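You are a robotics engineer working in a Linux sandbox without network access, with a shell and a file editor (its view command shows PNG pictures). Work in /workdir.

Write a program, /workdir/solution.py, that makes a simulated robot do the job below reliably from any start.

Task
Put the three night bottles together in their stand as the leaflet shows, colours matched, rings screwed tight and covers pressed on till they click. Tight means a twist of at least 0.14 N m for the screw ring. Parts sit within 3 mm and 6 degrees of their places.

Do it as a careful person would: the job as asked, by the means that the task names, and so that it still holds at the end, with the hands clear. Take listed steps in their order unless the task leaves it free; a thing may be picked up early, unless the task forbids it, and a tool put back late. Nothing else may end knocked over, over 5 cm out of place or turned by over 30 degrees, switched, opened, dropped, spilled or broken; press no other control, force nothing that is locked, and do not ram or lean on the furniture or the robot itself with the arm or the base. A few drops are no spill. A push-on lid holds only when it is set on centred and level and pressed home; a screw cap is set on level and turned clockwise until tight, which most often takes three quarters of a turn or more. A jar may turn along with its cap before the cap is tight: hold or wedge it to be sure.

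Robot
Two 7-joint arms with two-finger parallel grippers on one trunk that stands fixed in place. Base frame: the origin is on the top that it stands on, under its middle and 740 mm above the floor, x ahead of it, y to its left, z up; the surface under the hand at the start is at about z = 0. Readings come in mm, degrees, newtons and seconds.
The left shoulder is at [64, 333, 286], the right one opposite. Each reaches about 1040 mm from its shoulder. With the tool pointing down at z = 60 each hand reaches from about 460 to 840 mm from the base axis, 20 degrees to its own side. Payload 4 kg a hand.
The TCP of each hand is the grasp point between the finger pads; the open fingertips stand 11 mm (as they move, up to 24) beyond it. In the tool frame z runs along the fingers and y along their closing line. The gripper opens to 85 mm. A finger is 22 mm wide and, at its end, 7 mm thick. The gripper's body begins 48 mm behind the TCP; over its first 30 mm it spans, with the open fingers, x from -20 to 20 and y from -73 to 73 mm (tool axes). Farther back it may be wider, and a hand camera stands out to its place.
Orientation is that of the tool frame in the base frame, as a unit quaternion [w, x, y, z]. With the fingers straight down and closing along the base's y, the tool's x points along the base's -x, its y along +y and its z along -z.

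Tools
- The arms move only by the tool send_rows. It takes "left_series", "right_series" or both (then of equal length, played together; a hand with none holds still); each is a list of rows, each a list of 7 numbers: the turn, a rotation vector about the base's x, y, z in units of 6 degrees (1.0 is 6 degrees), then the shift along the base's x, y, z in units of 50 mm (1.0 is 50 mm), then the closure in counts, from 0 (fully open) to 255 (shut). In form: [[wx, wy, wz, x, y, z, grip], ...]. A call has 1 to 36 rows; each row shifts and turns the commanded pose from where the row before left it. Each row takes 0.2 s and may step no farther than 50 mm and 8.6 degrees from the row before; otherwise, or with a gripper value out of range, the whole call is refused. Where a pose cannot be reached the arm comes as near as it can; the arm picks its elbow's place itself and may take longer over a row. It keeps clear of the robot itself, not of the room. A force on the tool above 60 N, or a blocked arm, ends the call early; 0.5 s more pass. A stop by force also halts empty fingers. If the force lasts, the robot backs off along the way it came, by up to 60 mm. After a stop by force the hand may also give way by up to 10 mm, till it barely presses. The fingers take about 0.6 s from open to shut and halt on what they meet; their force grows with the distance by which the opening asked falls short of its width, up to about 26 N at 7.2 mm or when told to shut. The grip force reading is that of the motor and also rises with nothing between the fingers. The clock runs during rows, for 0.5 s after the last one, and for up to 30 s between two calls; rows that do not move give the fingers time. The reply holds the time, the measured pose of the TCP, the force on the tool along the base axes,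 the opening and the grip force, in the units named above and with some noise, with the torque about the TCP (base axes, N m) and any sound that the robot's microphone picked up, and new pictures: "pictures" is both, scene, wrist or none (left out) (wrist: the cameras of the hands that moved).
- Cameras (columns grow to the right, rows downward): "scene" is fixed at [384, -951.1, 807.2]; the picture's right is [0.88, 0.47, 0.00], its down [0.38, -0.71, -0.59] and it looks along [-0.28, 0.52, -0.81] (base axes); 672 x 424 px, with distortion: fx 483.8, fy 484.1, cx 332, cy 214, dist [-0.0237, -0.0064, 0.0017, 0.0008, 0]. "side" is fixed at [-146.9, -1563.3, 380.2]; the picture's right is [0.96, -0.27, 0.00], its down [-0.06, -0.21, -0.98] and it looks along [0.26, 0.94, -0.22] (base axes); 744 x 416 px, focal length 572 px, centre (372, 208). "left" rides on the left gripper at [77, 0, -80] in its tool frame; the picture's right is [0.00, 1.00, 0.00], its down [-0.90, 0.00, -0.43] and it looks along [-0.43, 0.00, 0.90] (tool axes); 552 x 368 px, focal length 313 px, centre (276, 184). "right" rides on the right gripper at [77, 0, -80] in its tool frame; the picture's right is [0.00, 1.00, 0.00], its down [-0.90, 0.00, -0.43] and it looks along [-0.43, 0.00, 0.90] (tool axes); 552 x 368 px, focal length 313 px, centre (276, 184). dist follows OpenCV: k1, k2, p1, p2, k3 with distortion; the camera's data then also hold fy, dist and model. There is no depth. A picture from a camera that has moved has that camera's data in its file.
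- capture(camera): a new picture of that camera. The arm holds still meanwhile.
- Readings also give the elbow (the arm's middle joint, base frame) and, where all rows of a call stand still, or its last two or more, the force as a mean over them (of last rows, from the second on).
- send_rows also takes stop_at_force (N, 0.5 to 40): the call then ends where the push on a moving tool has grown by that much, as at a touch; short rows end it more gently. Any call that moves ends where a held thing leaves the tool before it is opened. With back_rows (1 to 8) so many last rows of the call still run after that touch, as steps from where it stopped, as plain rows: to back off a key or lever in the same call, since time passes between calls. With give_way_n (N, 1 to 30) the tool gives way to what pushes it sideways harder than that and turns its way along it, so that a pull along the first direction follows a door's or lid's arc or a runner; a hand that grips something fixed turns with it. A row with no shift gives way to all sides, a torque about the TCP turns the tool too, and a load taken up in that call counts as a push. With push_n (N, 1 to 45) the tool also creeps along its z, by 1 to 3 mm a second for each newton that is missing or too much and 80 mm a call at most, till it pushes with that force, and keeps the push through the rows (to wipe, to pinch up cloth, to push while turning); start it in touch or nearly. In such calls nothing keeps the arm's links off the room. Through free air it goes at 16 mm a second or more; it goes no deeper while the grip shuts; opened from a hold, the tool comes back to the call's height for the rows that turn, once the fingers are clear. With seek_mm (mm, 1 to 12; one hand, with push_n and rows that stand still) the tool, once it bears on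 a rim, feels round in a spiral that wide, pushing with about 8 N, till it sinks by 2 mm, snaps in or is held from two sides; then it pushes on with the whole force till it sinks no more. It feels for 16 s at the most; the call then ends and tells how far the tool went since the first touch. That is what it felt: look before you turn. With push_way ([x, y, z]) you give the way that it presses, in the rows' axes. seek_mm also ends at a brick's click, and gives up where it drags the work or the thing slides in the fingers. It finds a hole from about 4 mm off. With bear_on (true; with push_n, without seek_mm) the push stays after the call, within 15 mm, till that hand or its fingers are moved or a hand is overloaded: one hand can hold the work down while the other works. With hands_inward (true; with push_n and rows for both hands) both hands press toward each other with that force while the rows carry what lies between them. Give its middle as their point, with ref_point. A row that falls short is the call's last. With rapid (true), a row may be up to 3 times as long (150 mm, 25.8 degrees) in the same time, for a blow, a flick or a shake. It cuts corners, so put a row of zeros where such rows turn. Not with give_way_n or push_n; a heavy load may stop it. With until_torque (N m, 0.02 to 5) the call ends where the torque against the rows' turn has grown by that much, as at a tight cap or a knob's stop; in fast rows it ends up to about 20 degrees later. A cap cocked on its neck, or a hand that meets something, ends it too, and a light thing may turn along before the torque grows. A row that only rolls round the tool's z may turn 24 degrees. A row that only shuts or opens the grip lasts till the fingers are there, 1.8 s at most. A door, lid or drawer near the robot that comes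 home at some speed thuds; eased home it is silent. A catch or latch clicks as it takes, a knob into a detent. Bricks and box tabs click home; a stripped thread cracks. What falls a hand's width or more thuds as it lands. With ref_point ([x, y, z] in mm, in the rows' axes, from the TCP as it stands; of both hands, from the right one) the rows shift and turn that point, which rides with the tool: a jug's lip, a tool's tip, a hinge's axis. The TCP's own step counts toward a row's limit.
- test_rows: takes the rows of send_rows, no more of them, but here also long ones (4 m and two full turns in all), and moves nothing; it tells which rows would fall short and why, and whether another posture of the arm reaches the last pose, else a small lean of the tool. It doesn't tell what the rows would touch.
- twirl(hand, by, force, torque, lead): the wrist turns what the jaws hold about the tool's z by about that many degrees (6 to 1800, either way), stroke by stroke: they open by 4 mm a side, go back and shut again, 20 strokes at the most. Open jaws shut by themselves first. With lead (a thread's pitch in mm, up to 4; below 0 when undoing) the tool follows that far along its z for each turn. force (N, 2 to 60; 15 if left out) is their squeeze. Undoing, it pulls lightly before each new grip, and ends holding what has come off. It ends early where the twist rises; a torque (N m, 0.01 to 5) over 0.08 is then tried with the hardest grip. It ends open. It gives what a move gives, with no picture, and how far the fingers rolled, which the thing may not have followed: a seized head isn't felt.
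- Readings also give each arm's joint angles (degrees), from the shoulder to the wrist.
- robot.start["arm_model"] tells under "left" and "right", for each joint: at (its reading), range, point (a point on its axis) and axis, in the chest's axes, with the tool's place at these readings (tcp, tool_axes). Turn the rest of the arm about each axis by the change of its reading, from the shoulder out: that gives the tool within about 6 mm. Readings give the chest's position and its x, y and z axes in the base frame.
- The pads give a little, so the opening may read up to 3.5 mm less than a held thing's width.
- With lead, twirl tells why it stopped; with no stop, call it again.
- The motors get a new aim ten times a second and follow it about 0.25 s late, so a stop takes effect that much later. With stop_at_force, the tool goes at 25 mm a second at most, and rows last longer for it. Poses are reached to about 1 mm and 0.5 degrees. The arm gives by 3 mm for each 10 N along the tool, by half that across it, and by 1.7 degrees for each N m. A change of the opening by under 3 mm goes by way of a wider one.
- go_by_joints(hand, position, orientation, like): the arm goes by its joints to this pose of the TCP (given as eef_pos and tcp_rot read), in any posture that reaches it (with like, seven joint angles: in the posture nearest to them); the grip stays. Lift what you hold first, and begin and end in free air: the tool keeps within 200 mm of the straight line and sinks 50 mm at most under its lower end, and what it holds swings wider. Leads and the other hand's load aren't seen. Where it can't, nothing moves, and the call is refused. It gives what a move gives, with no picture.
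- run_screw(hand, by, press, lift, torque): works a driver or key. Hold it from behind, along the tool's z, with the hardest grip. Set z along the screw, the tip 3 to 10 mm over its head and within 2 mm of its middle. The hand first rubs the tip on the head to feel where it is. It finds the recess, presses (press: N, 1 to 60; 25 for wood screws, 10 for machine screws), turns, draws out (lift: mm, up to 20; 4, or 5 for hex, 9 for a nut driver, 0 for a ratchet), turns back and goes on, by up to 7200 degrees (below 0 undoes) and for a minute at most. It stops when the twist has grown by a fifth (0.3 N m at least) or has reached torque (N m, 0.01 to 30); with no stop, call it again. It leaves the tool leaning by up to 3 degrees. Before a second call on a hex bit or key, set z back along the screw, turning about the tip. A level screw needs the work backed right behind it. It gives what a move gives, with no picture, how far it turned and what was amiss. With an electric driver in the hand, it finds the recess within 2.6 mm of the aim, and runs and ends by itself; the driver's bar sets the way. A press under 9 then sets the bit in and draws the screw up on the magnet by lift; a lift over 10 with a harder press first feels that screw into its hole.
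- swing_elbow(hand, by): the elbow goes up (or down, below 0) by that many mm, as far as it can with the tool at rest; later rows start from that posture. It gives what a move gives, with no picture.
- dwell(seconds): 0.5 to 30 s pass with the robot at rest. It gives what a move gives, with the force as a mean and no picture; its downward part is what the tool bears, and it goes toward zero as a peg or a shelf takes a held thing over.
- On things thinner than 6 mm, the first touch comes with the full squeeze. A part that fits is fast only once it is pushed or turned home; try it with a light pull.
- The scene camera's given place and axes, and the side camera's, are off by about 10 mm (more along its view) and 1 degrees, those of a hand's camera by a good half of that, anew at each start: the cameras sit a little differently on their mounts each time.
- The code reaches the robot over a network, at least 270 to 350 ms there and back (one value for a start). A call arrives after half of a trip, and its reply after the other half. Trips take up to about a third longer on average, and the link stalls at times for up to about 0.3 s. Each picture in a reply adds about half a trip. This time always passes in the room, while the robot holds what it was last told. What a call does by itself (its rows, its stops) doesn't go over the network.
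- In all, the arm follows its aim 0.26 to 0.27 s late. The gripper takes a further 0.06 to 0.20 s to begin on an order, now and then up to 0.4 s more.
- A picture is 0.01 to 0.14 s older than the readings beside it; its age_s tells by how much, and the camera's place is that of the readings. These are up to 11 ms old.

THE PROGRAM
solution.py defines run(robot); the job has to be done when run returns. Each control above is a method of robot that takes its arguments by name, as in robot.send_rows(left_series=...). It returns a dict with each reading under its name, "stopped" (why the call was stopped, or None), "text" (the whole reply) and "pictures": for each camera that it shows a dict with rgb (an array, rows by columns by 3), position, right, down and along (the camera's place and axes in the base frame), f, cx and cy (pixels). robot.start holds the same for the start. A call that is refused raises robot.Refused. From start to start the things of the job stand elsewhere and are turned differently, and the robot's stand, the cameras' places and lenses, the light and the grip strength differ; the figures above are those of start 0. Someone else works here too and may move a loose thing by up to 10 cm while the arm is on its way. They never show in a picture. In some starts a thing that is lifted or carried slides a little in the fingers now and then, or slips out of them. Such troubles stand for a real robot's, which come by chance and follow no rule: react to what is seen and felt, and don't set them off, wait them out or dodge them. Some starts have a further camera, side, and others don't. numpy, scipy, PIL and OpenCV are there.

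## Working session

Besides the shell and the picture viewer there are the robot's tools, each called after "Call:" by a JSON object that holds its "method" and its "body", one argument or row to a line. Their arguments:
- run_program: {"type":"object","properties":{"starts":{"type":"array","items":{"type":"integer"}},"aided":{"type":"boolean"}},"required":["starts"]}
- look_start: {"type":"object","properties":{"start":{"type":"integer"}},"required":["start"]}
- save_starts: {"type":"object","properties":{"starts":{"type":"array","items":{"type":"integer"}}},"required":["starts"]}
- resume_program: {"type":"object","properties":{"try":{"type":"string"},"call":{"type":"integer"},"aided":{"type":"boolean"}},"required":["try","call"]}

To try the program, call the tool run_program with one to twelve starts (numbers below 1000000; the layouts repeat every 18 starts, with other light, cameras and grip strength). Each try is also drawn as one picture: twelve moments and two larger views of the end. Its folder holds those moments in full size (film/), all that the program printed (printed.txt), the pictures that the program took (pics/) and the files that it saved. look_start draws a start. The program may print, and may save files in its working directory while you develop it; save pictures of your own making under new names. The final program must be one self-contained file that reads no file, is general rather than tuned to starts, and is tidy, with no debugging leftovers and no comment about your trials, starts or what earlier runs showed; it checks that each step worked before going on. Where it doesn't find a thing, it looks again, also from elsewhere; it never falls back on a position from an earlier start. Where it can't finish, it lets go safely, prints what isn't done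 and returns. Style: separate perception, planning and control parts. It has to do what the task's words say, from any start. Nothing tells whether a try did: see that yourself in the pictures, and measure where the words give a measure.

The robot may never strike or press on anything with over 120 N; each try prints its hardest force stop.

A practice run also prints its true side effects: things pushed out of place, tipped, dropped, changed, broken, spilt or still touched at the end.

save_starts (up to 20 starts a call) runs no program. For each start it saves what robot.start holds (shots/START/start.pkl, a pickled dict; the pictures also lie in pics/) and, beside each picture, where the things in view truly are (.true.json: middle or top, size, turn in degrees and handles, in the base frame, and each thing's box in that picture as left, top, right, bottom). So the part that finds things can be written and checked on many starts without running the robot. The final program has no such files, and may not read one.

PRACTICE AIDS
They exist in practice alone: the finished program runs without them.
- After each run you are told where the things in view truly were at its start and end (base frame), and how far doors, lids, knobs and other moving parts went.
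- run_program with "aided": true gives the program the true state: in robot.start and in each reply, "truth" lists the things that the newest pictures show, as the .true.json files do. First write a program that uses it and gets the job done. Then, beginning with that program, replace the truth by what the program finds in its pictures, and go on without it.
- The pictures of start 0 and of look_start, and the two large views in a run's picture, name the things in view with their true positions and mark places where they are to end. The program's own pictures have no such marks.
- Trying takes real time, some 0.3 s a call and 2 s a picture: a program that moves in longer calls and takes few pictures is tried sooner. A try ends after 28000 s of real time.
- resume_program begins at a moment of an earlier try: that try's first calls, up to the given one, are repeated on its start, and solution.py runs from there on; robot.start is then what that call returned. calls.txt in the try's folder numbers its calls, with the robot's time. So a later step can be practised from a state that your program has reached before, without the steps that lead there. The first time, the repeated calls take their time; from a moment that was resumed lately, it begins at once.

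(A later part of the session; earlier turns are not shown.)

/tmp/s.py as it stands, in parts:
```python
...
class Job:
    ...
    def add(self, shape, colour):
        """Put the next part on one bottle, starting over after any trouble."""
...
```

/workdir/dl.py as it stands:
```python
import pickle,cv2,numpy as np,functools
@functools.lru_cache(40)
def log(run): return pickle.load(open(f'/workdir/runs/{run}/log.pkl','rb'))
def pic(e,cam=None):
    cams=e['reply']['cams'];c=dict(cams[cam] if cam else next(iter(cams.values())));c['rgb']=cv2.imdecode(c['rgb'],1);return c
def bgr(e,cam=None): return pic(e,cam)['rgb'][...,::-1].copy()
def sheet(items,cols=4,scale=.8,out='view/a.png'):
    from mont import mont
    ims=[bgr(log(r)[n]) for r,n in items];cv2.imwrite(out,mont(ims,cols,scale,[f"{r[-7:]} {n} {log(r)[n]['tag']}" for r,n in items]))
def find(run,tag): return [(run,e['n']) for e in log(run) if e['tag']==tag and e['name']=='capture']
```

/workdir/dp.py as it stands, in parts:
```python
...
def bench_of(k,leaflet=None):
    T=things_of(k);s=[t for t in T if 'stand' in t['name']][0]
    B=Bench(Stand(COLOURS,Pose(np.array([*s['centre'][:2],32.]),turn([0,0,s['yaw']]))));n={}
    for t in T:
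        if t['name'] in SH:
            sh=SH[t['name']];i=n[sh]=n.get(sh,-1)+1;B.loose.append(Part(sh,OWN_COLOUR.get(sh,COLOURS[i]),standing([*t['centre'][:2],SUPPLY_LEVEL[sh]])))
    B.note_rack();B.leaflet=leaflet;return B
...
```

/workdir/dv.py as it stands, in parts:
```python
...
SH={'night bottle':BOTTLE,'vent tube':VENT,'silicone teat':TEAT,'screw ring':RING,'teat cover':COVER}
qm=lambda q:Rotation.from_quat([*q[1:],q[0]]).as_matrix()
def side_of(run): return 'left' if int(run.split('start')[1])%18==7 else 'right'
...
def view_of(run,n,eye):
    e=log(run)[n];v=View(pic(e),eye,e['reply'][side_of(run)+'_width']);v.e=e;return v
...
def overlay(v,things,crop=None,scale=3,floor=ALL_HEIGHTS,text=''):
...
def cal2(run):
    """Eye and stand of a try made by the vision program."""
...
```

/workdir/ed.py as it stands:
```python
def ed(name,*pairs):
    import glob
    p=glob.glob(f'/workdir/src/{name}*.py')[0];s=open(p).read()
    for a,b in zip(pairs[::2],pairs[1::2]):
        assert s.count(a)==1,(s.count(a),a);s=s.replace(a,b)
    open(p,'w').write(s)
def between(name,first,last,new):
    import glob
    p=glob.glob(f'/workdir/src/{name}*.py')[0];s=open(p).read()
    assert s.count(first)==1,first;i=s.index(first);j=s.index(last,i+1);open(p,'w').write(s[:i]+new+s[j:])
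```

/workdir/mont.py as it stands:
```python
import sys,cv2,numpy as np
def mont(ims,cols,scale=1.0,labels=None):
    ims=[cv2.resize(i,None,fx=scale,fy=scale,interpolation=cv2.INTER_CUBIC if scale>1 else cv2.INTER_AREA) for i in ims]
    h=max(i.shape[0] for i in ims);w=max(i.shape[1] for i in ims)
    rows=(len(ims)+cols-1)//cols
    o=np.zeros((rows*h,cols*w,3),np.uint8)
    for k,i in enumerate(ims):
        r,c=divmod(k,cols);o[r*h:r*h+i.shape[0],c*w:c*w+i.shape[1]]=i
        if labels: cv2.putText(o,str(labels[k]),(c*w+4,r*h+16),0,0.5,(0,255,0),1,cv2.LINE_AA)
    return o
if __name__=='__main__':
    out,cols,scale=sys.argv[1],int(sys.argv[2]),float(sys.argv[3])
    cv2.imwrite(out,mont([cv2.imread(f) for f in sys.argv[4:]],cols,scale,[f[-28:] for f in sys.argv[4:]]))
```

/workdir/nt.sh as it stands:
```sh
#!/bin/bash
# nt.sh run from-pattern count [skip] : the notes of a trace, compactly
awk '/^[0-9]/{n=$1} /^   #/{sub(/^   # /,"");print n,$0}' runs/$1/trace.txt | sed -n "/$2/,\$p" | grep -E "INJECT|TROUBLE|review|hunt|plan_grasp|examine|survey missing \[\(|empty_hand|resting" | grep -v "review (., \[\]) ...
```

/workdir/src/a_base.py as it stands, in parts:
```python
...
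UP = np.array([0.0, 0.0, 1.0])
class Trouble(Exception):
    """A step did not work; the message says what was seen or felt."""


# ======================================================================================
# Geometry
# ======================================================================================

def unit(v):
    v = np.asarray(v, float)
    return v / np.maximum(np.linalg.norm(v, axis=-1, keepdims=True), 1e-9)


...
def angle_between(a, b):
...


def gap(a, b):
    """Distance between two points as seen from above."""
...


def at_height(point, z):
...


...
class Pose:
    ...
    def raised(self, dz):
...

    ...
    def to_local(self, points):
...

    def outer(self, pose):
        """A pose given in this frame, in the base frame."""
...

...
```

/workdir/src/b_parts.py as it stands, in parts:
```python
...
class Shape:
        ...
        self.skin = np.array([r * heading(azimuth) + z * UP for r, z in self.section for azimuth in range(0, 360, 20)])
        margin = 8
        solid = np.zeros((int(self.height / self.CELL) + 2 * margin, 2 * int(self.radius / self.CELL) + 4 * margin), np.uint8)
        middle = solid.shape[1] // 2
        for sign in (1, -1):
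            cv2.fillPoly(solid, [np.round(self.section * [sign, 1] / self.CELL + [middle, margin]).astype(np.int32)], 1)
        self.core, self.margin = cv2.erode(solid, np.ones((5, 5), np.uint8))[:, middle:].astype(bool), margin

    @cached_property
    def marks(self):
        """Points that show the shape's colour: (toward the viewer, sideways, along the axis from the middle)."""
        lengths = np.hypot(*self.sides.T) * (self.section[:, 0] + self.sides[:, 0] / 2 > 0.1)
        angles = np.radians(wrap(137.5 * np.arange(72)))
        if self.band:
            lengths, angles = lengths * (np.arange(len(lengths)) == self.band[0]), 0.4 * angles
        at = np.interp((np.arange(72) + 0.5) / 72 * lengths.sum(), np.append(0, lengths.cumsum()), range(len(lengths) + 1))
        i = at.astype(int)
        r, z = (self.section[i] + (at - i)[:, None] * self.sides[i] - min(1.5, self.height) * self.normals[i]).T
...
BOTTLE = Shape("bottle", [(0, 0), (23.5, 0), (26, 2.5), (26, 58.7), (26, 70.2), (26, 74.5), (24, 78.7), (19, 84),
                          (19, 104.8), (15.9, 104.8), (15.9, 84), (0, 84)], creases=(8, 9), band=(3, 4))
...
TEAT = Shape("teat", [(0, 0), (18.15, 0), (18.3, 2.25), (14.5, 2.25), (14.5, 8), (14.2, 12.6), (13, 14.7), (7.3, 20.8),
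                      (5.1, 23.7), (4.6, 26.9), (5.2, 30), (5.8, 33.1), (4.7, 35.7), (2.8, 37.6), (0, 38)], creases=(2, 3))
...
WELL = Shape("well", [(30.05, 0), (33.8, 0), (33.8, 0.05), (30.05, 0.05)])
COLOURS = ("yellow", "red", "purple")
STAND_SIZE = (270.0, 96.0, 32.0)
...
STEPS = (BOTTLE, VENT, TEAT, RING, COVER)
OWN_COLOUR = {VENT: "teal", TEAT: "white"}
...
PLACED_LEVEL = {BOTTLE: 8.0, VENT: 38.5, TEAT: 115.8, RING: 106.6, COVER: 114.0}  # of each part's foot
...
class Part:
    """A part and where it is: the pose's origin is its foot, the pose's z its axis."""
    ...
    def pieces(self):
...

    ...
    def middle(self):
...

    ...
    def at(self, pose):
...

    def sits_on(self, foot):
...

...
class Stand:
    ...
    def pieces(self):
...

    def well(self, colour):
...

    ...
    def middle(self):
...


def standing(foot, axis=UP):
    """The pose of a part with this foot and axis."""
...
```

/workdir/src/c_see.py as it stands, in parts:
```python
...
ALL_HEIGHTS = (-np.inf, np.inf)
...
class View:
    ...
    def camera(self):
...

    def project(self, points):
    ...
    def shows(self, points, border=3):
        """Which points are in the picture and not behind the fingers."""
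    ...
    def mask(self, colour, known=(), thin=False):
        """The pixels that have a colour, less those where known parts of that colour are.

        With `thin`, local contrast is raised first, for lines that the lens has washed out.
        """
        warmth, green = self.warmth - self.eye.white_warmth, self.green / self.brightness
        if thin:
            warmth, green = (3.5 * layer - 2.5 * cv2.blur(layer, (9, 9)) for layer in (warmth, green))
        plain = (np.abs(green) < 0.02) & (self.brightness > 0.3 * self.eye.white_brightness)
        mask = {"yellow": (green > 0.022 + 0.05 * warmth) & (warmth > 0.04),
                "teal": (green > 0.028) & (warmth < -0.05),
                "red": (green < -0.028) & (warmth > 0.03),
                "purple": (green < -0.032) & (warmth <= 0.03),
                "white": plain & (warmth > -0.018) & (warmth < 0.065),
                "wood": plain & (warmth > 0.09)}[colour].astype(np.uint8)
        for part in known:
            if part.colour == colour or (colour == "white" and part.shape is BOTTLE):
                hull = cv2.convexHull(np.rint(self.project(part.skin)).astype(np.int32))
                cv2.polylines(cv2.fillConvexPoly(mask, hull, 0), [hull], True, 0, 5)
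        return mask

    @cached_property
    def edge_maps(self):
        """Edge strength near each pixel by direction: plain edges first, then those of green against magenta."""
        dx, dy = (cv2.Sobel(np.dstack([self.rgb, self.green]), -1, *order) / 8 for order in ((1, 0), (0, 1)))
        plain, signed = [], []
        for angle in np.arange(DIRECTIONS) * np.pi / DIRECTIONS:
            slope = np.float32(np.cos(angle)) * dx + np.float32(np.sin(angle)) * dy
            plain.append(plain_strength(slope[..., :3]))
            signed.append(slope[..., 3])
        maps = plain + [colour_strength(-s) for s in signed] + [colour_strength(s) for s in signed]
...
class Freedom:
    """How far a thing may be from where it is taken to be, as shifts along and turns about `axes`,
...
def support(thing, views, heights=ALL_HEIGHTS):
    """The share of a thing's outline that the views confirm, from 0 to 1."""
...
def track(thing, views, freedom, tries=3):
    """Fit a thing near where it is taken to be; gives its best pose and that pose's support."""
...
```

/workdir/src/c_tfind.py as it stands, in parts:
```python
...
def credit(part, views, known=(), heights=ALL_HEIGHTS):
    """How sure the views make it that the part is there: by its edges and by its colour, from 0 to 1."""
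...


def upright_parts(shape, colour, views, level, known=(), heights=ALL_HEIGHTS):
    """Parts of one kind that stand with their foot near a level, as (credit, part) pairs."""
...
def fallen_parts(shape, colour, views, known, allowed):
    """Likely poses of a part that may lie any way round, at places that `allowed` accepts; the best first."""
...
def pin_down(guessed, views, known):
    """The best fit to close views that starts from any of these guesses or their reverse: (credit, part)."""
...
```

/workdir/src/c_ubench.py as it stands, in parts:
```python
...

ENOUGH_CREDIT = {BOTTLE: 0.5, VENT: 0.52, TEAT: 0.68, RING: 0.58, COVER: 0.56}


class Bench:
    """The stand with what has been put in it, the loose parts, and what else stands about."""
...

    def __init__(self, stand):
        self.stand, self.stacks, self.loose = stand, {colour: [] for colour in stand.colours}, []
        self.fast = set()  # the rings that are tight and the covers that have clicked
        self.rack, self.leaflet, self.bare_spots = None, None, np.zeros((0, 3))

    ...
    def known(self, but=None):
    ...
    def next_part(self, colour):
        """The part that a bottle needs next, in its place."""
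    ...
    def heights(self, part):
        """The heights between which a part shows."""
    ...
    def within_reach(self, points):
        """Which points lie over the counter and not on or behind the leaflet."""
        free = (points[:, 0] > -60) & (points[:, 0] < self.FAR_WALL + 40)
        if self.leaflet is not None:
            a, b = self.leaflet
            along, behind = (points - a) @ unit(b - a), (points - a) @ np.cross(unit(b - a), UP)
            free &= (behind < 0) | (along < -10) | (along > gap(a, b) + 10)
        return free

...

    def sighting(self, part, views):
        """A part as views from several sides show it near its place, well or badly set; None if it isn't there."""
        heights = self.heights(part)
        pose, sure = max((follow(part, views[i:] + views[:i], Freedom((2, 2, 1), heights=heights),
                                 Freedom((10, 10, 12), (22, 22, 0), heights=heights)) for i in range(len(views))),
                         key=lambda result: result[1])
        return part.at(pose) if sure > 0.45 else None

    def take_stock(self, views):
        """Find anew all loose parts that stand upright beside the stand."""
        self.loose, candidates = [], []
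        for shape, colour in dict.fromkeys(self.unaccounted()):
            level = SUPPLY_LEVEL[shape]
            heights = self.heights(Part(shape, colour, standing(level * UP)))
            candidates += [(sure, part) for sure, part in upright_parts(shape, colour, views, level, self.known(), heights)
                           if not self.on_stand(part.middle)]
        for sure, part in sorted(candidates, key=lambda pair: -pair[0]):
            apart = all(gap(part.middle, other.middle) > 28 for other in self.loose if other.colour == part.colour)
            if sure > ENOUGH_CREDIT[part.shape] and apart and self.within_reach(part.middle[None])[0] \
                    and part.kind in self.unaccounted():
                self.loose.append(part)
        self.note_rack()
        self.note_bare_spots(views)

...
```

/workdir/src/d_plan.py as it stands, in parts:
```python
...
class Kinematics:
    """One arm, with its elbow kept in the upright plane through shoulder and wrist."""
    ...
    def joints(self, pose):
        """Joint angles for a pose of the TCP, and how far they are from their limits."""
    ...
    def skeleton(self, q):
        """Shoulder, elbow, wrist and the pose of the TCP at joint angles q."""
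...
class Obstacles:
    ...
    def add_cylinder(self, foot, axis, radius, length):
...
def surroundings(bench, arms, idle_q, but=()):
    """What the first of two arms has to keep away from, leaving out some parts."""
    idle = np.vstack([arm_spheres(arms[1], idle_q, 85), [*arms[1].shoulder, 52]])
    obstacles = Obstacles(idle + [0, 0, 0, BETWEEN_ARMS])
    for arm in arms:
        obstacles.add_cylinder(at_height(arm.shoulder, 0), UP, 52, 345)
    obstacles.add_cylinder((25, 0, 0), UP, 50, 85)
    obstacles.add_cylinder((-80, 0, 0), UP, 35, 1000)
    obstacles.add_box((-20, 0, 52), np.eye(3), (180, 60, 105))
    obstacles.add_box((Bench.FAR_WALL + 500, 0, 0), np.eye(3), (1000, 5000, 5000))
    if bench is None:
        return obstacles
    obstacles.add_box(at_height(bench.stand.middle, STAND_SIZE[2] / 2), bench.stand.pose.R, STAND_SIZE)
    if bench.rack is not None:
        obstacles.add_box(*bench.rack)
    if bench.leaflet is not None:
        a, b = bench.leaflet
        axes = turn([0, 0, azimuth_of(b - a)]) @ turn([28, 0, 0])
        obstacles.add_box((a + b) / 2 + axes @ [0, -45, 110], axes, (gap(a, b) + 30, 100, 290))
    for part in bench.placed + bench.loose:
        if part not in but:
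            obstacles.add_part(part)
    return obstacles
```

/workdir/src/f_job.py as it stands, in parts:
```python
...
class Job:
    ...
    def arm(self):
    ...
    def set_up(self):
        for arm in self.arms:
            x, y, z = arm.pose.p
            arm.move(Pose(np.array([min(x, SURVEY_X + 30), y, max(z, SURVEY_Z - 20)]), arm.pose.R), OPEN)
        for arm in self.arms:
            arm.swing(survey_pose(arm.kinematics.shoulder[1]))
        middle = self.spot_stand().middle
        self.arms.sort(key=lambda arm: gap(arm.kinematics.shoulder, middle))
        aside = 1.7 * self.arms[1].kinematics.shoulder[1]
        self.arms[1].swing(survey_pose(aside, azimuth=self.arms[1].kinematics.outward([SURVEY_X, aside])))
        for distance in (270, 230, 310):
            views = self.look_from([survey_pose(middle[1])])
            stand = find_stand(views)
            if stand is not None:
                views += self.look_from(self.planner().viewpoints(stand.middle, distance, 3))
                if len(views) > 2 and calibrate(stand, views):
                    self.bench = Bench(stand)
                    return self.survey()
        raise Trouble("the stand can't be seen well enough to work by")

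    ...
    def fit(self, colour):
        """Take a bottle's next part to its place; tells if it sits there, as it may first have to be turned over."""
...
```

```bash
cd /workdir && cat > t_rev.py <<'E'
"""Collects the three-view reviews of logged runs, with what truly is on the stack."""
from dv import *
import re,sys
def cases(runs):
    for run in runs:
        L=log(run);E,S=cal2(run);ns=[e['n'] for e in L if e['name']=='capture' and e['tag'] in('probe','review')];groups=[]
        for n in ns:
            if groups and n-groups[-1][-1]<=4 and len(groups[-1])<3:groups[-1].append(n)
            else:groups.append([n])
        seen=set()
        for g in groups:
            if len(g)<3:continue
            V=[view_of(run,n,E) for n in g]
            A=sum(np.eye(3)-np.outer(s,s) for s in[v.tool.R@unit([-.32,0,.95]) for v in V]);b=sum((np.eye(3)-np.outer(s,s))@v.camera.p for v in V for s in[v.tool.R@unit([-.32,0,.95])]);aim=np.linalg.solve(A,b)
            c=min(COLOURS,key=lambda c:gap(S.well(c),aim));T={t['name']:t for v in V for t in v.e['reply']['truth'] if t['name'] in SH and gap(t['centre'],S.well(c))<22}
            if 'screw ring' in T or 'silicone teat' in T:T.setdefault('vent tube',dict(centre=[0,0,82],tilt=0))
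            key=(c,tuple((k,round(t['tilt']/3)) for k,t in sorted(T.items())))
            if key in seen:continue
            seen.add(key);B=Bench(copy(S));k=len(T)
            foot=at_height(S.well(c),8.)
            if k:foot=track(Part(BOTTLE,c,standing(foot)),V,Freedom((4,4,0),heights=(33,98)))[0].p
            yield run,g,V,B,c,foot,{SH[n]:t for n,t in T.items()}
def nominal(B,c,foot,i):
    B.stacks[c]=[Part(sh,OWN_COLOUR.get(sh,c),standing(at_height(foot,PLACED_LEVEL[sh]))) for sh in STEPS[:i]];return B.next_part(c)
if __name__=='__main__':
  for run,g,V,B,c,foot,T in cases(['021_start%s'%s for s in sys.argv[1:]]):
    k=len(T);out=''
    for i in (k-1,k):
        if not 0<=i<5:continue
        p=nominal(B,c,foot,i);h=B.heights(p)
        near=track(p,V,Freedom((2,2,1),heights=h),1);far=max((track(p,V[j:]+V[:j],Freedom((10,10,12),(22,22,0),heights=h),4) for j in range(3)),key=lambda r:r[1])
        cr=lambda pose:credit(p.at(pose),V,(),h)**2/max(support(p.at(pose),V,h),.01)
        out+=f" | {'+' if i<k else '-'}{p.shape.name:6} near {near[1]:.2f} c{cr(near[0]):.2f} far {far[1]:.2f} c{cr(far[0]):.2f} t{p.at(far[0]).tilt:2.0f}"+(f"/{T[p.shape]['tilt']}" if i<k and p.shape in T else '')
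    print(run[9:],g[0],c[0],out)
E
(python3 t_rev.py 7 11 3 10 1 9 > /tmp/a.txt 2>&1 & python3 t_rev.py 4 6 > /tmp/b.txt 2>&1; wait); sort -k5,5 /tmp/a.txt /tmp/b.txt
```

```text
10 63 r  | +bottle near 0.75 c0.64 far 0.74 c0.63 t 0/0 | -vent   near 0.09 c0.00 far 0.43 c0.00 t27
11 61 r  | +bottle near 0.69 c0.63 far 0.69 c0.64 t 0/0 | -vent   near 0.07 c0.00 far 0.57 c0.00 t21
3 338 p  | +bottle near 0.77 c0.66 far 0.77 c0.66 t 0/0 | -vent   near 0.08 c0.00 far 0.64 c0.00 t20
3 61 r  | +bottle near 0.76 c0.66 far 0.76 c0.66 t 0/0 | -vent   near 0.09 c0.00 far 0.59 c0.00 t18
6 76 r  | +bottle near 0.73 c0.62 far 0.73 c0.62 t 0/0 | -vent   near 0.09 c0.00 far 0.40 c0.00 t25
7 65 r  | +bottle near 0.70 c0.64 far 0.70 c0.64 t 0/0 | -vent   near 0.07 c0.00 far 0.60 c0.00 t23
10 397 r  | +cover  near 0.13 c0.67 far 0.54 c0.77 t20/20
10 427 r  | +cover  near 0.47 c0.74 far 0.48 c0.74 t 1/0
7 356 r  | +cover  near 0.51 c0.73 far 0.51 c0.73 t 1/0
10 266 r  | +ring   near 0.70 c0.78 far 0.70 c0.78 t 0/0 | -cover  near 0.23 c0.21 far 0.45 c0.48 t 1
11 254 r  | +ring   near 0.67 c0.78 far 0.67 c0.78 t 1/0 | -cover  near 0.21 c0.24 far 0.41 c0.49 t 2
4 895 r  | +ring   near 0.56 c0.72 far 0.56 c0.72 t 1/0 | -cover  near 0.13 c0.00 far 0.41 c0.45 t 1
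7 254 r  | +ring   near 0.70 c0.78 far 0.69 c0.78 t 0/0 | -cover  near 0.23 c0.20 far 0.45 c0.49 t 3
10 176 r  | +teat   near 0.76 c0.53 far 0.76 c0.53 t 0/0 | -ring   near 0.05 c0.00 far 0.11 c0.00 t25
10 320 p  | +teat   near 0.85 c0.74 far 0.85 c0.73 t 0/0 | -ring   near 0.05 c0.00 far 0.09 c0.00 t19
11 169 r  | +teat   near 0.75 c0.49 far 0.75 c0.49 t 0/0 | -ring   near 0.03 c0.00 far 0.06 c0.00 t26
4 764 y  | +teat   near 0.73 c0.53 far 0.73 c0.53 t 0/0 | -ring   near 0.04 c0.00 far 0.07 c0.00 t20
6 1130 y  | +teat   near 0.80 c0.58 far 0.80 c0.58 t 0/0 | -ring   near 0.03 c0.00 far 0.09 c0.00 t14
6 1272 r  | +teat   near 0.74 c0.49 far 0.73 c0.48 t 0/0 | -ring   near 0.04 c0.00 far 0.11 c0.00 t18
6 188 r  | +teat   near 0.32 c0.15 far 0.48 c0.48 t10/27 | -ring   near 0.05 c0.00 far 0.09 c0.00 t14
7 177 r  | +teat   near 0.81 c0.50 far 0.81 c0.50 t 0/0 | -ring   near 0.04 c0.00 far 0.07 c0.00 t20
10 119 r  | +vent   near 0.79 c1.00 far 0.79 c1.00 t 1/0 | -teat   near 0.46 c0.00 far 0.51 c0.00 t24
11 115 r  | +vent   near 0.79 c1.00 far 0.78 c1.00 t 1/0 | -teat   near 0.42 c0.00 far 0.48 c0.00 t14
3 574 y  | +vent   near 0.85 c1.00 far 0.88 c1.00 t 1/0 | -teat   near 0.42 c0.00 far 0.56 c0.00 t26
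4 167 y  | +vent   near 0.79 c1.00 far 0.82 c1.00 t 1/0 | -teat   near 0.35 c0.00 far 0.45 c0.00 t26
4 204 r  | +vent   near 0.70 c1.00 far 0.70 c1.00 t 1/0 | -teat   near 0.34 c0.00 far 0.41 c0.00 t24
4 274 p  | +vent   near 0.79 c1.00 far 0.80 c1.00 t 1/0 | -teat   near 0.31 c0.00 far 0.41 c0.00 t25
6 216 p  | +vent   near 0.81 c1.00 far 0.81 c1.00 t 1/0 | -teat   near 0.41 c0.00 far 0.47 c0.00 t24
6 540 r  | +vent   near 0.78 c1.00 far 0.79 c1.00 t 0/0 | -teat   near 0.43 c0.00 far 0.55 c0.00 t19
7 120 r  | +vent   near 0.81 c1.00 far 0.83 c1.00 t 1/0 | -teat   near 0.39 c0.00 far 0.46 c0.00 t26
9 155 r  | +vent   near 0.78 c1.00 far 0.78 c1.00 t 1/0 | -teat   near 0.42 c0.00 far 0.59 c0.00 t23
1 91 p  | -bottle near 0.11 c0.01 far 0.30 c0.13 t28
4 47 y  | -bottle near 0.09 c0.03 far 0.24 c0.05 t28
9 54 y  | -bottle near 0.11 c0.05 far 0.26 c0.00 t28
```

```bash
cd /workdir; ./nt.sh 021_start6 "^1305" 22 | uniq -f1; n=$(grep -n "upper arm" runs/021_start6/trace.txt | head -1 | cut -d: -f1); sed -n "$((n-40)),$((n+3))p" runs/021_start6/trace.txt | grep -v "pic \|#" | cut -c1-150 | tail -14; python3 - <<'E'
from dl import *
L=log('021_start6')
for e in L:
    r=e['reply']
    if r.get('stopped') and 'upper arm' in r['stopped']:
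        for k in (e['n']-2,e['n']-1,e['n']):print(k,L[k]['reply']['right_joint angles'],L[k]['reply']['right_elbow'],L[k]['reply']['right_eef_pos'])
        break
print(L[0]['reply']['arm_model']['right']['range'])
for run in('021_start6','021_start4'):
  for e in log(run):
    r=e['reply']
    if e['name']!='capture' and "robot's body" in r['text']:print(run,e['n'],r['right_joint angles'],r['right_elbow'],r['right_eef_pos'],r['right_tcp_rot'],[l[50:] for l in r['text'].split('\n') if 'body' in l])
E
```

```text
1305 examine True red ring err=[0.8 -1.3 1.2] tilt=179.0/180
1305 G False low=3 az=-90 lean=34 slant=145
1309 examine True red ring err=[0.8 -1.1 0.8] tilt=179.4/180
1346 hunt ['red ring [374.1 -19.2 24.7] 90']
1346 G False low=1.5 az=90 lean=35 slant=55
1351 examine True red ring err=[0.3 0.4 0.4] tilt=89.6/90
1358 TROUBLE empty_hand stopped in row 6 (right hand): the arm was blocked (upper arm on something outside)
1359 TROUBLE empty_hand stopped in row 4 (right hand): the arm was blocked (upper arm on something outside)
1360 TROUBLE empty_hand stopped in row 2 (right hand): the arm was blocked (upper arm on something outside)
1362 TROUBLE empty_hand stopped in row 2 (right hand): the arm was blocked
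1364 TROUBLE empty_hand stopped in row 5 (right hand): the arm was blocked (upper arm on something outside)
1365 TROUBLE empty_hand stopped in row 4 (right hand): the arm was blocked (upper arm on something outside)
1368 TROUBLE empty_hand stopped in row 5 (right hand): the arm was blocked (upper arm on something outside)
1369 TROUBLE inspect stopped in row 4 (right hand): the arm was blocked (upper arm on something outside)
1370 TROUBLE empty_hand stopped in row 5 (right hand): the arm was blocked (upper arm on something outside)
1342 [4098s/5688] hunt send  p=[364.8, 12.8, 187.0] F=[0.4, 0.2, -1.2] w=72.9 q3=-51.3  
1344 [4101s/5690] hunt send  p=[328.5, 30.1, 178.4] F=[0.2, 0.3, 0.3] w=72.9 q3=-51.4  
1345 [4102s/5691] hunt send  p=[326.4, 27.2, 175.8] F=[0.8, 0.3, 0.6] w=72.9 q3=-51.4  
1347 [4110s/5700] look_closely send  p=[370.8, 21.9, 166.2] F=[0.2, 1.4, 0.5] w=60.9 q3=-35.8  
1348 [4111s/5701] look_closely send  p=[374.3, 25.0, 167.9] F=[0.2, -0.1, 0.4] w=60.9 q3=-35.6  
1350 [4113s/5703] look_closely send  p=[376.2, 23.1, 75.9] F=[-0.6, -0.4, -0.7] w=60.9 q3=-34.8  
1352 [4118s/5707] pick send {'stop_at_force': 5.0} p=[376.0, -0.3, 41.2] F=[-0.1, 0.5, -0.8] w=60.9 q3=-34.1  
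1353 [4120s/5708] pick send {'stop_at_force': 5.0} p=[374.0, -6.8, 34.6] F=[0.4, -0.4, 0.7] w=60.9 q3=-34.0  
1354 [4122s/5710] pick send  p=[374.0, -6.7, 34.5] F=[0.4, 0.2, -0.1] w=49.3 q3=-34.0  
1355 [4123s/5711] pick send  p=[373.7, -6.8, 48.7] F=[-1.1, 0.3, -0.3] w=49.3 q3=-35.6  
1356 [4132s/5722] empty_hand send  p=[389.4, 47.9, 212.5] F=[0.0, 0.4, 0.3] w=49.3 q3=-73.4  
1357 [4134s/5725] empty_hand send  p=[389.9, 50.8, 54.0] F=[0.9, 0.2, -1.0] w=49.3 q3=-56.3  
1358 [4137s/5728] empty_hand send {'stop_at_force': 3.0} p=[397.2, 46.5, 42.2] F=[1.5, -2.1, -0.4] w=49.3 q3=-53.6 stopped in row 6 (right hand): the 
1359 [4139s/5730] empty_hand send  p=[361.9, 46.8, 49.9] F=[17.9, -16.2, 12.6] w=49.3 q3=-59.6 stopped in row 4 (right hand): the arm was blocked (upp
1356 [-11.7, 42.9, -73.4, 136.8, -34.9, -36.5, 65.6] [333.6, -398.8, 595.8] [389.4, 47.9, 212.5]
1357 [-0.5, 74.7, -56.3, 139.5, -10.6, -63.6, 66.5] [464.6, -339.8, 401.4] [389.9, 50.8, 54.0]
1358 [-0.4, 76.4, -53.6, 139.0, -7.3, -65.1, 66.4] [470.1, -341.4, 390.5] [397.2, 46.5, 42.2]
[[-175.0, 175.0], [-126.0, 126.0], [-175.0, 175.0], [2.0, 145.0], [-175.0, 175.0], [-117.0, 117.0], [-175.0, 175.0]]
021_start6 524 [68.1, 22.3, -32.2, 105.2, 9.0, 61.3, 9.0] [122.9, -188.3, 675.1] [29.3, 32.5, 196.7] [0.007, 0.555, 0.83, -0.056] ["arm can: row 6 (row 6: the arm would meet the robot's body; short by 5.0 mm and 3.0 degrees)"]
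021_start4 528 [48.5, 16.6, -38.3, 120.4, -9.8, 57.7, -52.9] [141.1, -245.0, 690.0] [13.5, -66.9, 190.1] [0.04, 0.954, 0.234, -0.181] ["arm can: row 15 (row 15: the arm would meet the robot's body; short by 9.0 mm and 1.0 degrees)"]
```

View /workdir/runs/021_start6/film.png

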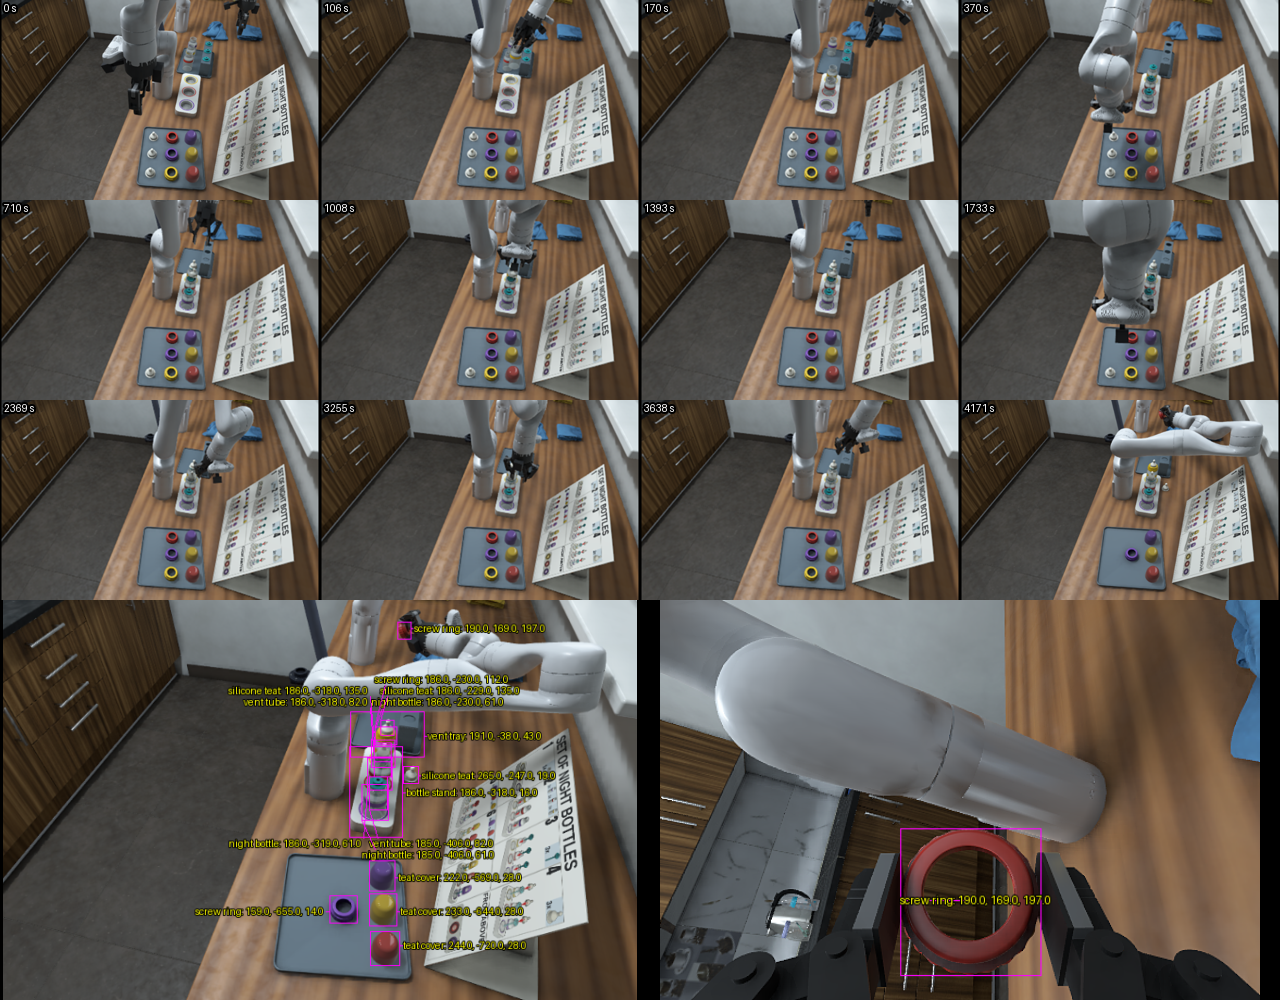

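```bash
cd /workdir && cat > t_elb.py <<'E'
from dv import *
import sys
for run in sys.argv[1:]:
    L=log(run);sd=side_of(run);K=Kinematics(L[0]['reply'],sd);rows=[]
    for e in L[8:]:
        r=e['reply']
        if e['name']=='capture':continue
        pose=Pose(np.array(r[sd+'_eef_pos']),qm(r[sd+'_tcp_rot']));m=K.skeleton(K.joints(pose)[0])[1];el=np.array(r[sd+'_elbow'])
        rows.append([e['n'],np.linalg.norm(m-el),el[0],el[2],angle_between(-pose.R[:,2],UP),m[0]])
    a=np.array(rows);i=a[:,1].argmax();print(run,'dev pct',np.percentile(a[:,1],[50,90,99,100]).round(),'max x',a[:,2].max().round(),'model',a[:,5].max().round(),'min z',a[:,3].min().round(),'worst',a[i].round(),L[int(a[i,0])]['tag'],'swings',sum(e['name']=='go_by_joints' for e in L))
E
python3 t_elb.py 020_start{0,2,5,8,13} 021_start{7,1,3,4,6,9,10}
```

```text
020_start0 dev pct [ 25.  66.  96.  97.] max x 293.0 model 258.0 min z 525.0 worst [ 128.   97.  224.  603.   25.  132.] pick swings 3
020_start2 dev pct [  22.   68.  136.  139.] max x 307.0 model 260.0 min z 522.0 worst [ 148.  139.  252.  561.   25.  120.] pick swings 3
020_start5 dev pct [  25.   99.  150.  151.] max x 297.0 model 230.0 min z 522.0 worst [ 147.  151.  231.  556.   25.   86.] pick swings 4
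020_start8 dev pct [  27.  115.  136.  139.] max x 271.0 model 219.0 min z 518.0 worst [ 131.  139.  200.  588.   25.   65.] pick swings 3
020_start13 dev pct [  29.   82.  142.  147.] max x 276.0 model 229.0 min z 519.0 worst [ 152.  147.  230.  559.   25.   89.] pick swings 3
021_start7 dev pct [ 42.  74.  94.  96.] max x 278.0 model 233.0 min z 410.0 worst [  76.   96.  240.  631.   25.  152.] pick swings 3
021_start1 dev pct [  30.   80.  154.  194.] max x 368.0 model 334.0 min z 419.0 worst [ 269.  194.  368.  541.   35.  334.] pick swings 4
021_start3 dev pct [  26.   74.  138.  210.] max x 303.0 model 266.0 min z 551.0 worst [ 490.  210.  201.  562.   53.   11.] empty_hand swings 12
021_start4 dev pct [  30.  103.  188.  298.] max x 354.0 model 240.0 min z 489.0 worst [ 668.  298.  339.  577.    8.   72.] hunt swings 15
021_start6 dev pct [  30.  142.  317.  348.] max x 471.0 model 405.0 min z 377.0 worst [ 1370.   348.   468.   382.    75.   295.] empty_hand swings 49
021_start9 dev pct [  19.   86.  134.  136.] max x 303.0 model 259.0 min z 527.0 worst [ 198.  136.  252.  555.   25.  123.] pick swings 7
021_start10 dev pct [  26.  105.  146.  150.] max x 274.0 model 223.0 min z 513.0 worst [ 216.  150.  231.  513.   25.   88.] pick swings 3
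```

```bash
cd /workdir && cat > t_x.py <<'E'
from dv import *
run='021_start6';E,S=cal2(run);L=log(run)
ns=[n for _,n in find(run,'survey') if 1255<n<1270];V=[view_of(run,n,E) for n in ns]
p=Part(TEAT,'white',standing([265,-247,0.]))
print([(round(s,2),q.pose.p) for s,q in upright_parts(TEAT,'white',V,4.,S.pieces())])
ims=[]
for v in V:
    if v.shows(p.skin).mean()>.8:
        print(support(p,[v]),credit(p,[v]));a=overlay(v,[p],90,3);m=v.mask('white');u=np.clip(v.project(p.middle),45,v.size-45).astype(int)
        ims.append(np.vstack([a,cv2.cvtColor(cv2.resize(255*m[u[1]-45:u[1]+45,u[0]-45:u[0]+45],(270,270)),8)]))
cv2.imwrite('view/a.png',np.hstack(ims))
E
python3 t_x.py
```

```text
[(np.float64(0.86), array([ 265.44, -247.23,    0.63])), (np.float64(0.0), array([ 134.39, -231.65,    3.79])), (np.float64(0.02), array([ 108.46, -480.91,    4.49])), (np.float64(0.0), array([ 109.04, -719.88,    4.  ])), (np.float64(0.22), array([  78.56, -348.15,    3.89])), (np.float64(0.43), array([ 119.21, -213.62,    4.04])), (np.float64(0.86), array([ 265.45, -247.23,    0.65])), (0.0, array([ -83.92, -386.04,    4.  ])), (0.0, array([ -82.91, -751.17,    4.  ])), (0.0, array([ -84.7 , -448.69,    4.  ])), (np.float64(0.56), array([ 104.78, -211.29,    3.94])), (np.float64(0.39), array([ 356.55, -552.63,    3.91])), (0.0, array([ -82.49, -449.7 ,    4.  ])), (np.float64(0.33), array([ 139.36, -282.2 ,    3.88])), (np.float64(0.0), array([ 114.34, -177.93,    4.  ])), (np.float64(0.0), array([ 109.49, -413.56,    4.76])), (np.float64(0.32), array([ 138.77, -281.79,    3.64])), (np.float64(0.17), array([ 126.35, -407.46,    4.26])), (0.0, array([ 115.51,  120.65,    4.  ])), (np.float64(0.07), array([ 117.31, -329.11,    4.02])), (np.float64(0.11), array([ 113.49, -114.56,    4.  ])),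 (np.float64(0.28), array([ 38.92, -12.95,   4.16]))]
0.9179431383356895 0.9386757351709599
0.7934293227876542 0.8243527949790732
0.7386945999482784 0.8053805071176151
0.8936214940276724 0.890478054093536
```

View /workdir/view/a.png

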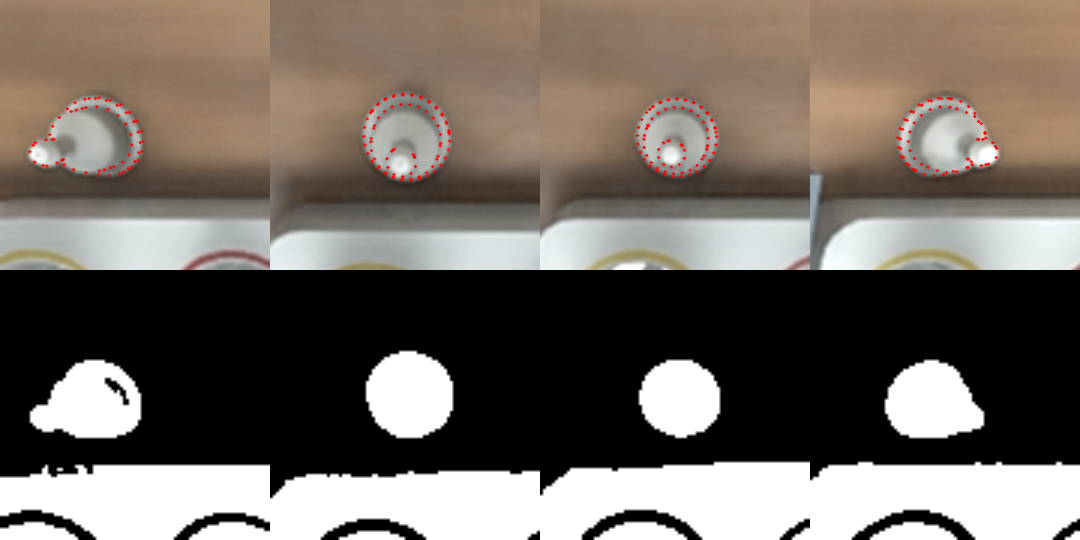

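```bash
cd /workdir && cat > t_x.py <<'E'
from dv import *
run='021_start6';E,S=cal2(run);L=log(run)
last=None
for e in L:
    for t in e['reply'].get('truth',[]):
        if t['name']=='silicone teat' and gap(t['centre'],[265,-247])<60 and t['centre'][2]<60 and (t['centre'],t['tilt'])!=last:last=(t['centre'],t['tilt']);print(e['n'],e['tag'],last)
B=Bench(S)
for c,k in(('yellow',3),('red',3),('purple',2)):B.stacks[c]=[Part(sh,OWN_COLOUR.get(sh,c),standing(at_height(S.well(c),PLACED_LEVEL[sh]))) for sh in STEPS[:k]]
for lo in(670,780,1255):
    ns=[n for _,n in find(run,'survey') if n>lo][:6];V=[view_of(run,n,E) for n in ns]
    print(ns,[(round(s,2),q.pose.p.round()) for s,q in upright_parts(TEAT,'white',V,4.,B.known()) if s>.4],B.within_reach(np.array([[265,-247,19.]])))
E
python3 t_x.py; grep -m1 "# survey" runs/021_start6/trace.txt
```

```text
1237 screw ([222.0, -260.0, 43.0], 113)
1238 screw ([265.0, -247.0, 19.0], 0)
[673, 675, 678, 680, 684, 686] [(np.float64(0.45), array([ 209., -191.,    5.])), (np.float64(0.45), array([ 210., -192.,    5.])), (np.float64(0.42), array([ 219., -265.,    4.]))] [ True]
[781, 783, 786, 788, 792, 794] [(np.float64(0.44), array([ 208., -446.,    5.]))] [ True]
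[1258, 1260, 1264, 1266, 1268, 1270] [(np.float64(0.87), array([ 265., -247.,    0.])), (np.float64(0.87), array([ 265., -247.,    0.])), (np.float64(0.45), array([ 208., -446.,    4.])), (np.float64(0.43), array([ 209., -446.,    4.])), (np.float64(0.87), array([ 265., -247.,    1.]))] [ True]
   # survey missing [] leaflet [array([ 313.3, -749.7,    0. ]), array([ 375.2, -276.6,    0. ])] spots 53 shift [-2.6  0.5 -0.9]
```

```bash
cd /workdir && cat > t_x.py <<'E'
from dv import *
run='021_start6';E,S=cal2(run);L=log(run)
ns=[n for _,n in find(run,'survey') if n>670][:6]+[n for _,n in find(run,'review') if n>670][:3];ims=[]
c=np.array([222,-260,43.])
for n in ns:
    v=view_of(run,n,E)
    if v.shows(c[None],30)[0]:
        u=np.clip(v.project(c),70,v.size-70).astype(int);sl=np.s_[u[1]-70:u[1]+70,u[0]-70:u[0]+70];w=v.warmth-E.white_warmth
        f=lambda a:cv2.resize(a[sl],(252,252))
        ims.append(np.vstack([f(bgr(v.e)),cv2.cvtColor(f(np.clip(128+w*4000,0,255).astype(np.uint8)),8)]))
cv2.imwrite('view/a.png',np.hstack(ims[:6]))
E
python3 t_x.py; for r in 1 4 6 9 10; do awk '/# pin_down/{p=p" "$3} /# examine/{p=""} /# hunt/{if(p!="")print p," => ",substr($0,11,60);p=""}' runs/021_start$r/trace.txt | cut -c1-130 | head -9; done
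```

```text
 0.89  =>  ['purple bottle [ 360.  -145.4   26.3] 90']
 0.91  =>  ['purple bottle [364.1 140.3  26.3] 90']
 0.93  =>  ['purple bottle [ 321.7 -246.9   26.1] 90']
 0.90  =>  ['purple bottle [365.1 134.6  26.4] 90']
 0.89  =>  ['purple bottle [370.  -39.7  25.9] 90']
 0.27 0.62  =>  ['teat [ 228.  -575.    14.7] 113']
 0.52  =>  ['teat [ 242.  -459.6   19.8] 147']
 0.70  =>  ['teat [ 295.5 -817.9   10.7] 113']
 0.25 0.50  =>  ['teat [ 245.3 -462.4   13.1] 136']
 0.28 0.68  =>  ['teat [ 369.3 -819.1   11.3] 109']
 0.71  =>  ['teat [ 293.5 -818.2   10.6] 113']
 0.45 0.27  =>  []
 0.71  =>  ['teat [ 368.2 -819.9   10.8] 113']
 0.69  =>  ['teat [ 295.  -818.5   10.7] 113']
 0.34  =>  ['teat [ 188.3 -408.9  126.5] 20']
 0.23  =>  ['teat [ 189.7 -406.6  124.8] 22']
 0.34 0.31 0.44 0.42  =>  []
 0.32 0.00 0.00 0.42  =>  []
 0.22 0.46 0.45  =>  []
 0.24  =>  ['teat [ 188.3 -409.   126.6] 20']
 0.29 0.93 0.44 0.42 0.34 0.41 0.44  =>  []
 0.34 0.28 0.44  =>  []
 0.52  =>  ['teat [ 223.2 -437.7    9.9] 155']
```

View /workdir/view/a.png

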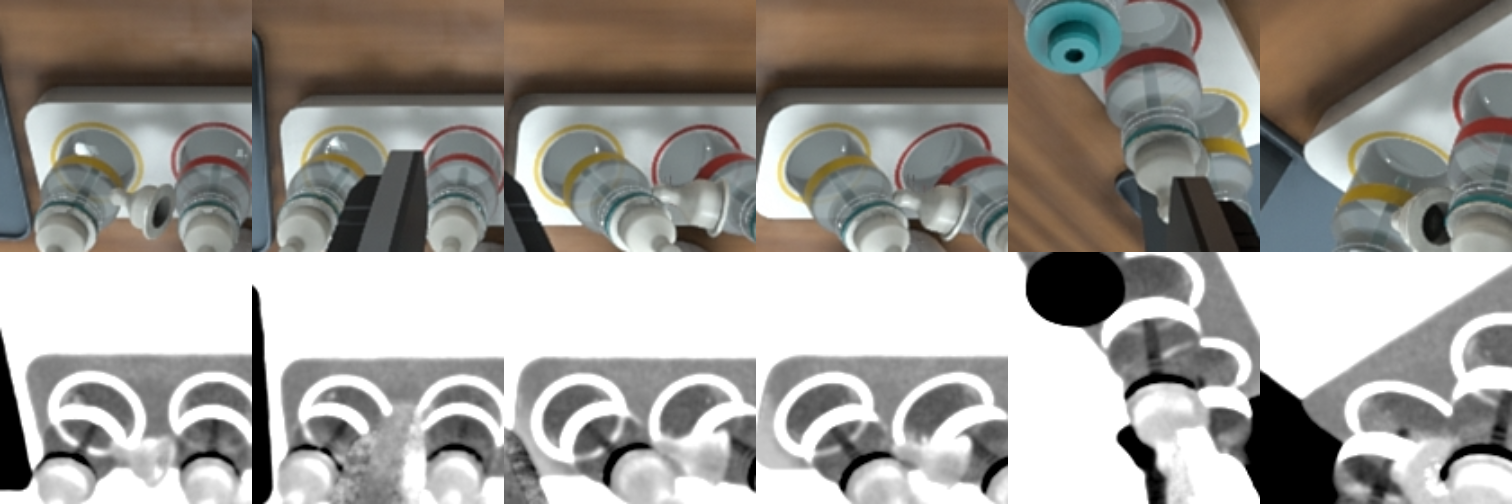

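```bash
cd /workdir && python3 - <<'E'
from ed import *
ed('a_','''    """A step did not work; the message says what was seen or felt."""
''','''    """A step did not work; the message says what was seen or felt."""


class OutOfReach(Trouble):
    """The arm can't get to where it was to go."""
''')
between('c_see','        for part in known:','    @cached_property\n    def edge_maps','''        for part in known:
            if part.colour == colour:
                mask[self.outline(part.skin)] = 0
            elif colour == "white" and part.shape in (BOTTLE, WELL):
                spread = 2.0 if part.shape is WELL else 1.0
                mask[self.outline(part.middle + spread * (part.skin - part.middle)) & (warmth < 0.011)] = 0
        return mask

    def outline(self, points):
        """The pixels that the hull of some points covers, with a narrow border."""
        hull = cv2.convexHull(np.rint(self.project(points)).astype(np.int32))
        canvas = cv2.fillConvexPoly(np.zeros(self.size[::-1], np.uint8), hull, 1)
        return cv2.polylines(canvas, [hull], True, 1, 5).astype(bool)

''')
ed('c_see','''        """The pixels that have a colour, less those where known parts of that colour are.

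''','''        """The pixels that have a colour, less those where known parts of that colour are.

        Before the stand and the bottles, only the creamy white of a teat counts as white.
''')
ed('c_ub','''    def __init__(self, stand):
''','''    def __init__(self, stand, shoulders):
        self.posts = np.array([*shoulders, TRUNK])[:, :2]
''','''COVER: 0.56}
''','''COVER: 0.56}
TRUNK = np.array([25.0, 0.0, 0.0])  # where the robot's middle stands on the counter
''','''        """Which points lie over the counter and not on or behind the leaflet."""
        free = (points[:, 0] > -60) & (points[:, 0] < self.FAR_WALL + 40)
''','''        """Which points lie over the counter, and not in the robot or the stand or on or behind the leaflet."""
        free = (points[:, 0] > -20) & (points[:, 0] < self.FAR_WALL + 40)
        free &= np.linalg.norm(points[:, None, :2] - self.posts, axis=2).min(axis=1) > 55
        free &= np.any(np.abs(self.stand.pose.to_local(points)) > [*np.divide(STAND_SIZE[:2], 2), np.inf], axis=1) \\
            | (points[:, 2] > STAND_SIZE[2])
''')
between('c_ub','    def sighting(','    def take_stock','''    def sighting(self, part, views):
        """A part as views from several sides show it near its place, well or badly set; None if it isn't there."""
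        heights, above = self.heights(part), part.at(part.pose.raised(5))

        def near(points):
            return (np.linalg.norm(points - part.middle, axis=1) < 30) & (points[:, 2] > part.middle[2] - 4)

        fits = [part.at(track(part, views, Freedom((2, 2, 1), heights=heights), 1)[0])]
        fits += [part.at(track(above, views[i:] + views[:i], Freedom((10, 10, 8), (22, 22, 0), heights=heights), 4)[0])
                 for i in range(len(views))]
        if heights == ALL_HEIGHTS:
            others = [other for other in self.known(but=part) if other.colour != part.colour]
            fits.append(pin_down(fallen_parts(*part.kind, views, others, near)[:4], views, others)[1])
        sure, seen = max(((credit(fit, views, (), heights) + 0.03 * (fit is fits[0]), fit) for fit in fits
                          if fit is not None and near(fit.middle[None])[0]), key=lambda pair: pair[0], default=(0, None))
        return seen if sure > 0.45 else None

''')
ed('d_','obstacles.add_cylinder((25, 0, 0), UP, 50, 85)','obstacles.add_cylinder(TRUNK, UP, 50, 85)','(-80, 0, 0), UP, 35, 1000','(-80, 0, 0), UP, 80, 1000')
ed('f_','Bench(stand)','Bench(stand, [arm.kinematics.shoulder for arm in self.arms])')
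E
sed -i 's/B=Bench(copy(S))/B=Bench(copy(S),[[64,333,0],[64,-333,0]])/' t_rev.py; sed -i "s/s\['yaw'\]\]))));n={}/s['yaw']]))),[[64,333,0],[64,-333,0]]);n={}/" dp.py
cat > t_rev2.py <<'E'
from t_rev import *
for run,g,V,B,c,foot,T in cases(['021_start%s'%s for s in sys.argv[1:]]):
    k=len(T);out='';t0=time.time()
    for i in (k-1,k):
        if not 0<=i<5:continue
        p=nominal(B,c,foot,i);s=B.sighting(p,V)
        if i==k:out+=f' FALSE {p} {s.pose.p} {s.tilt:.0f} {credit(s,V):.2f}' if s else ''
        elif s is None:out+=f' MISSED {p}'
        elif not s.sits_on(p.pose.p) or T[p.shape]['tilt']>3:out+=f" {p} tilt {s.tilt:.0f}/{T[p.shape]['tilt']} err {s.middle-T[p.shape]['centre']} {credit(s,V):.2f}"
    print(run[9:],g[0],k,out or 'ok',round(time.time()-t0),end='\n' if out else '; ')
E
(python3 t_rev2.py 7 11 3 10 1 9 > /tmp/a.txt 2>&1 & python3 t_rev2.py 4 6 > /tmp/b.txt 2>&1; wait); cat /tmp/a.txt /tmp/b.txt
```

```text
7 65 1 ok 3; 7 120 2 ok 3; 7 177 3 ok 7; 7 254 4 ok 8; 7 356 5 ok 5; 11 61 1 ok 3; 11 115 2 ok 5; 11 169 3 ok 7; 11 254 4 ok 6; 3 61 1 ok 3; 3 338 1 ok 4; 3 574 2 ok 3; 10 63 1 ok 3; 10 119 2 ok 3; 10 176 3 ok 6; 10 266 4 ok 5; 10 320 3 ok 5; 10 397 5  red cover tilt 20/20 err [ 0.6  -0.87 -0.09] 0.65 4
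10 427 5 ok 4; 1 91 0 ok 2; 9 54 0 ok 2; 9 155 2 ok 2; 4 47 0 ok 2; 4 167 2 ok 3; 4 204 2 ok 5; 4 274 2 ok 3; 4 764 3 ok 8; 4 895 4  MISSED red ring 7
6 76 1 ok 3; 6 188 3  teat tilt 27/27 err [ 1.01 -0.27  0.35] 0.61 7
6 216 2 ok 3; 6 540 2 ok 8; 6 1130 3 ok 7; 6 1272 3 ok 8; 
```

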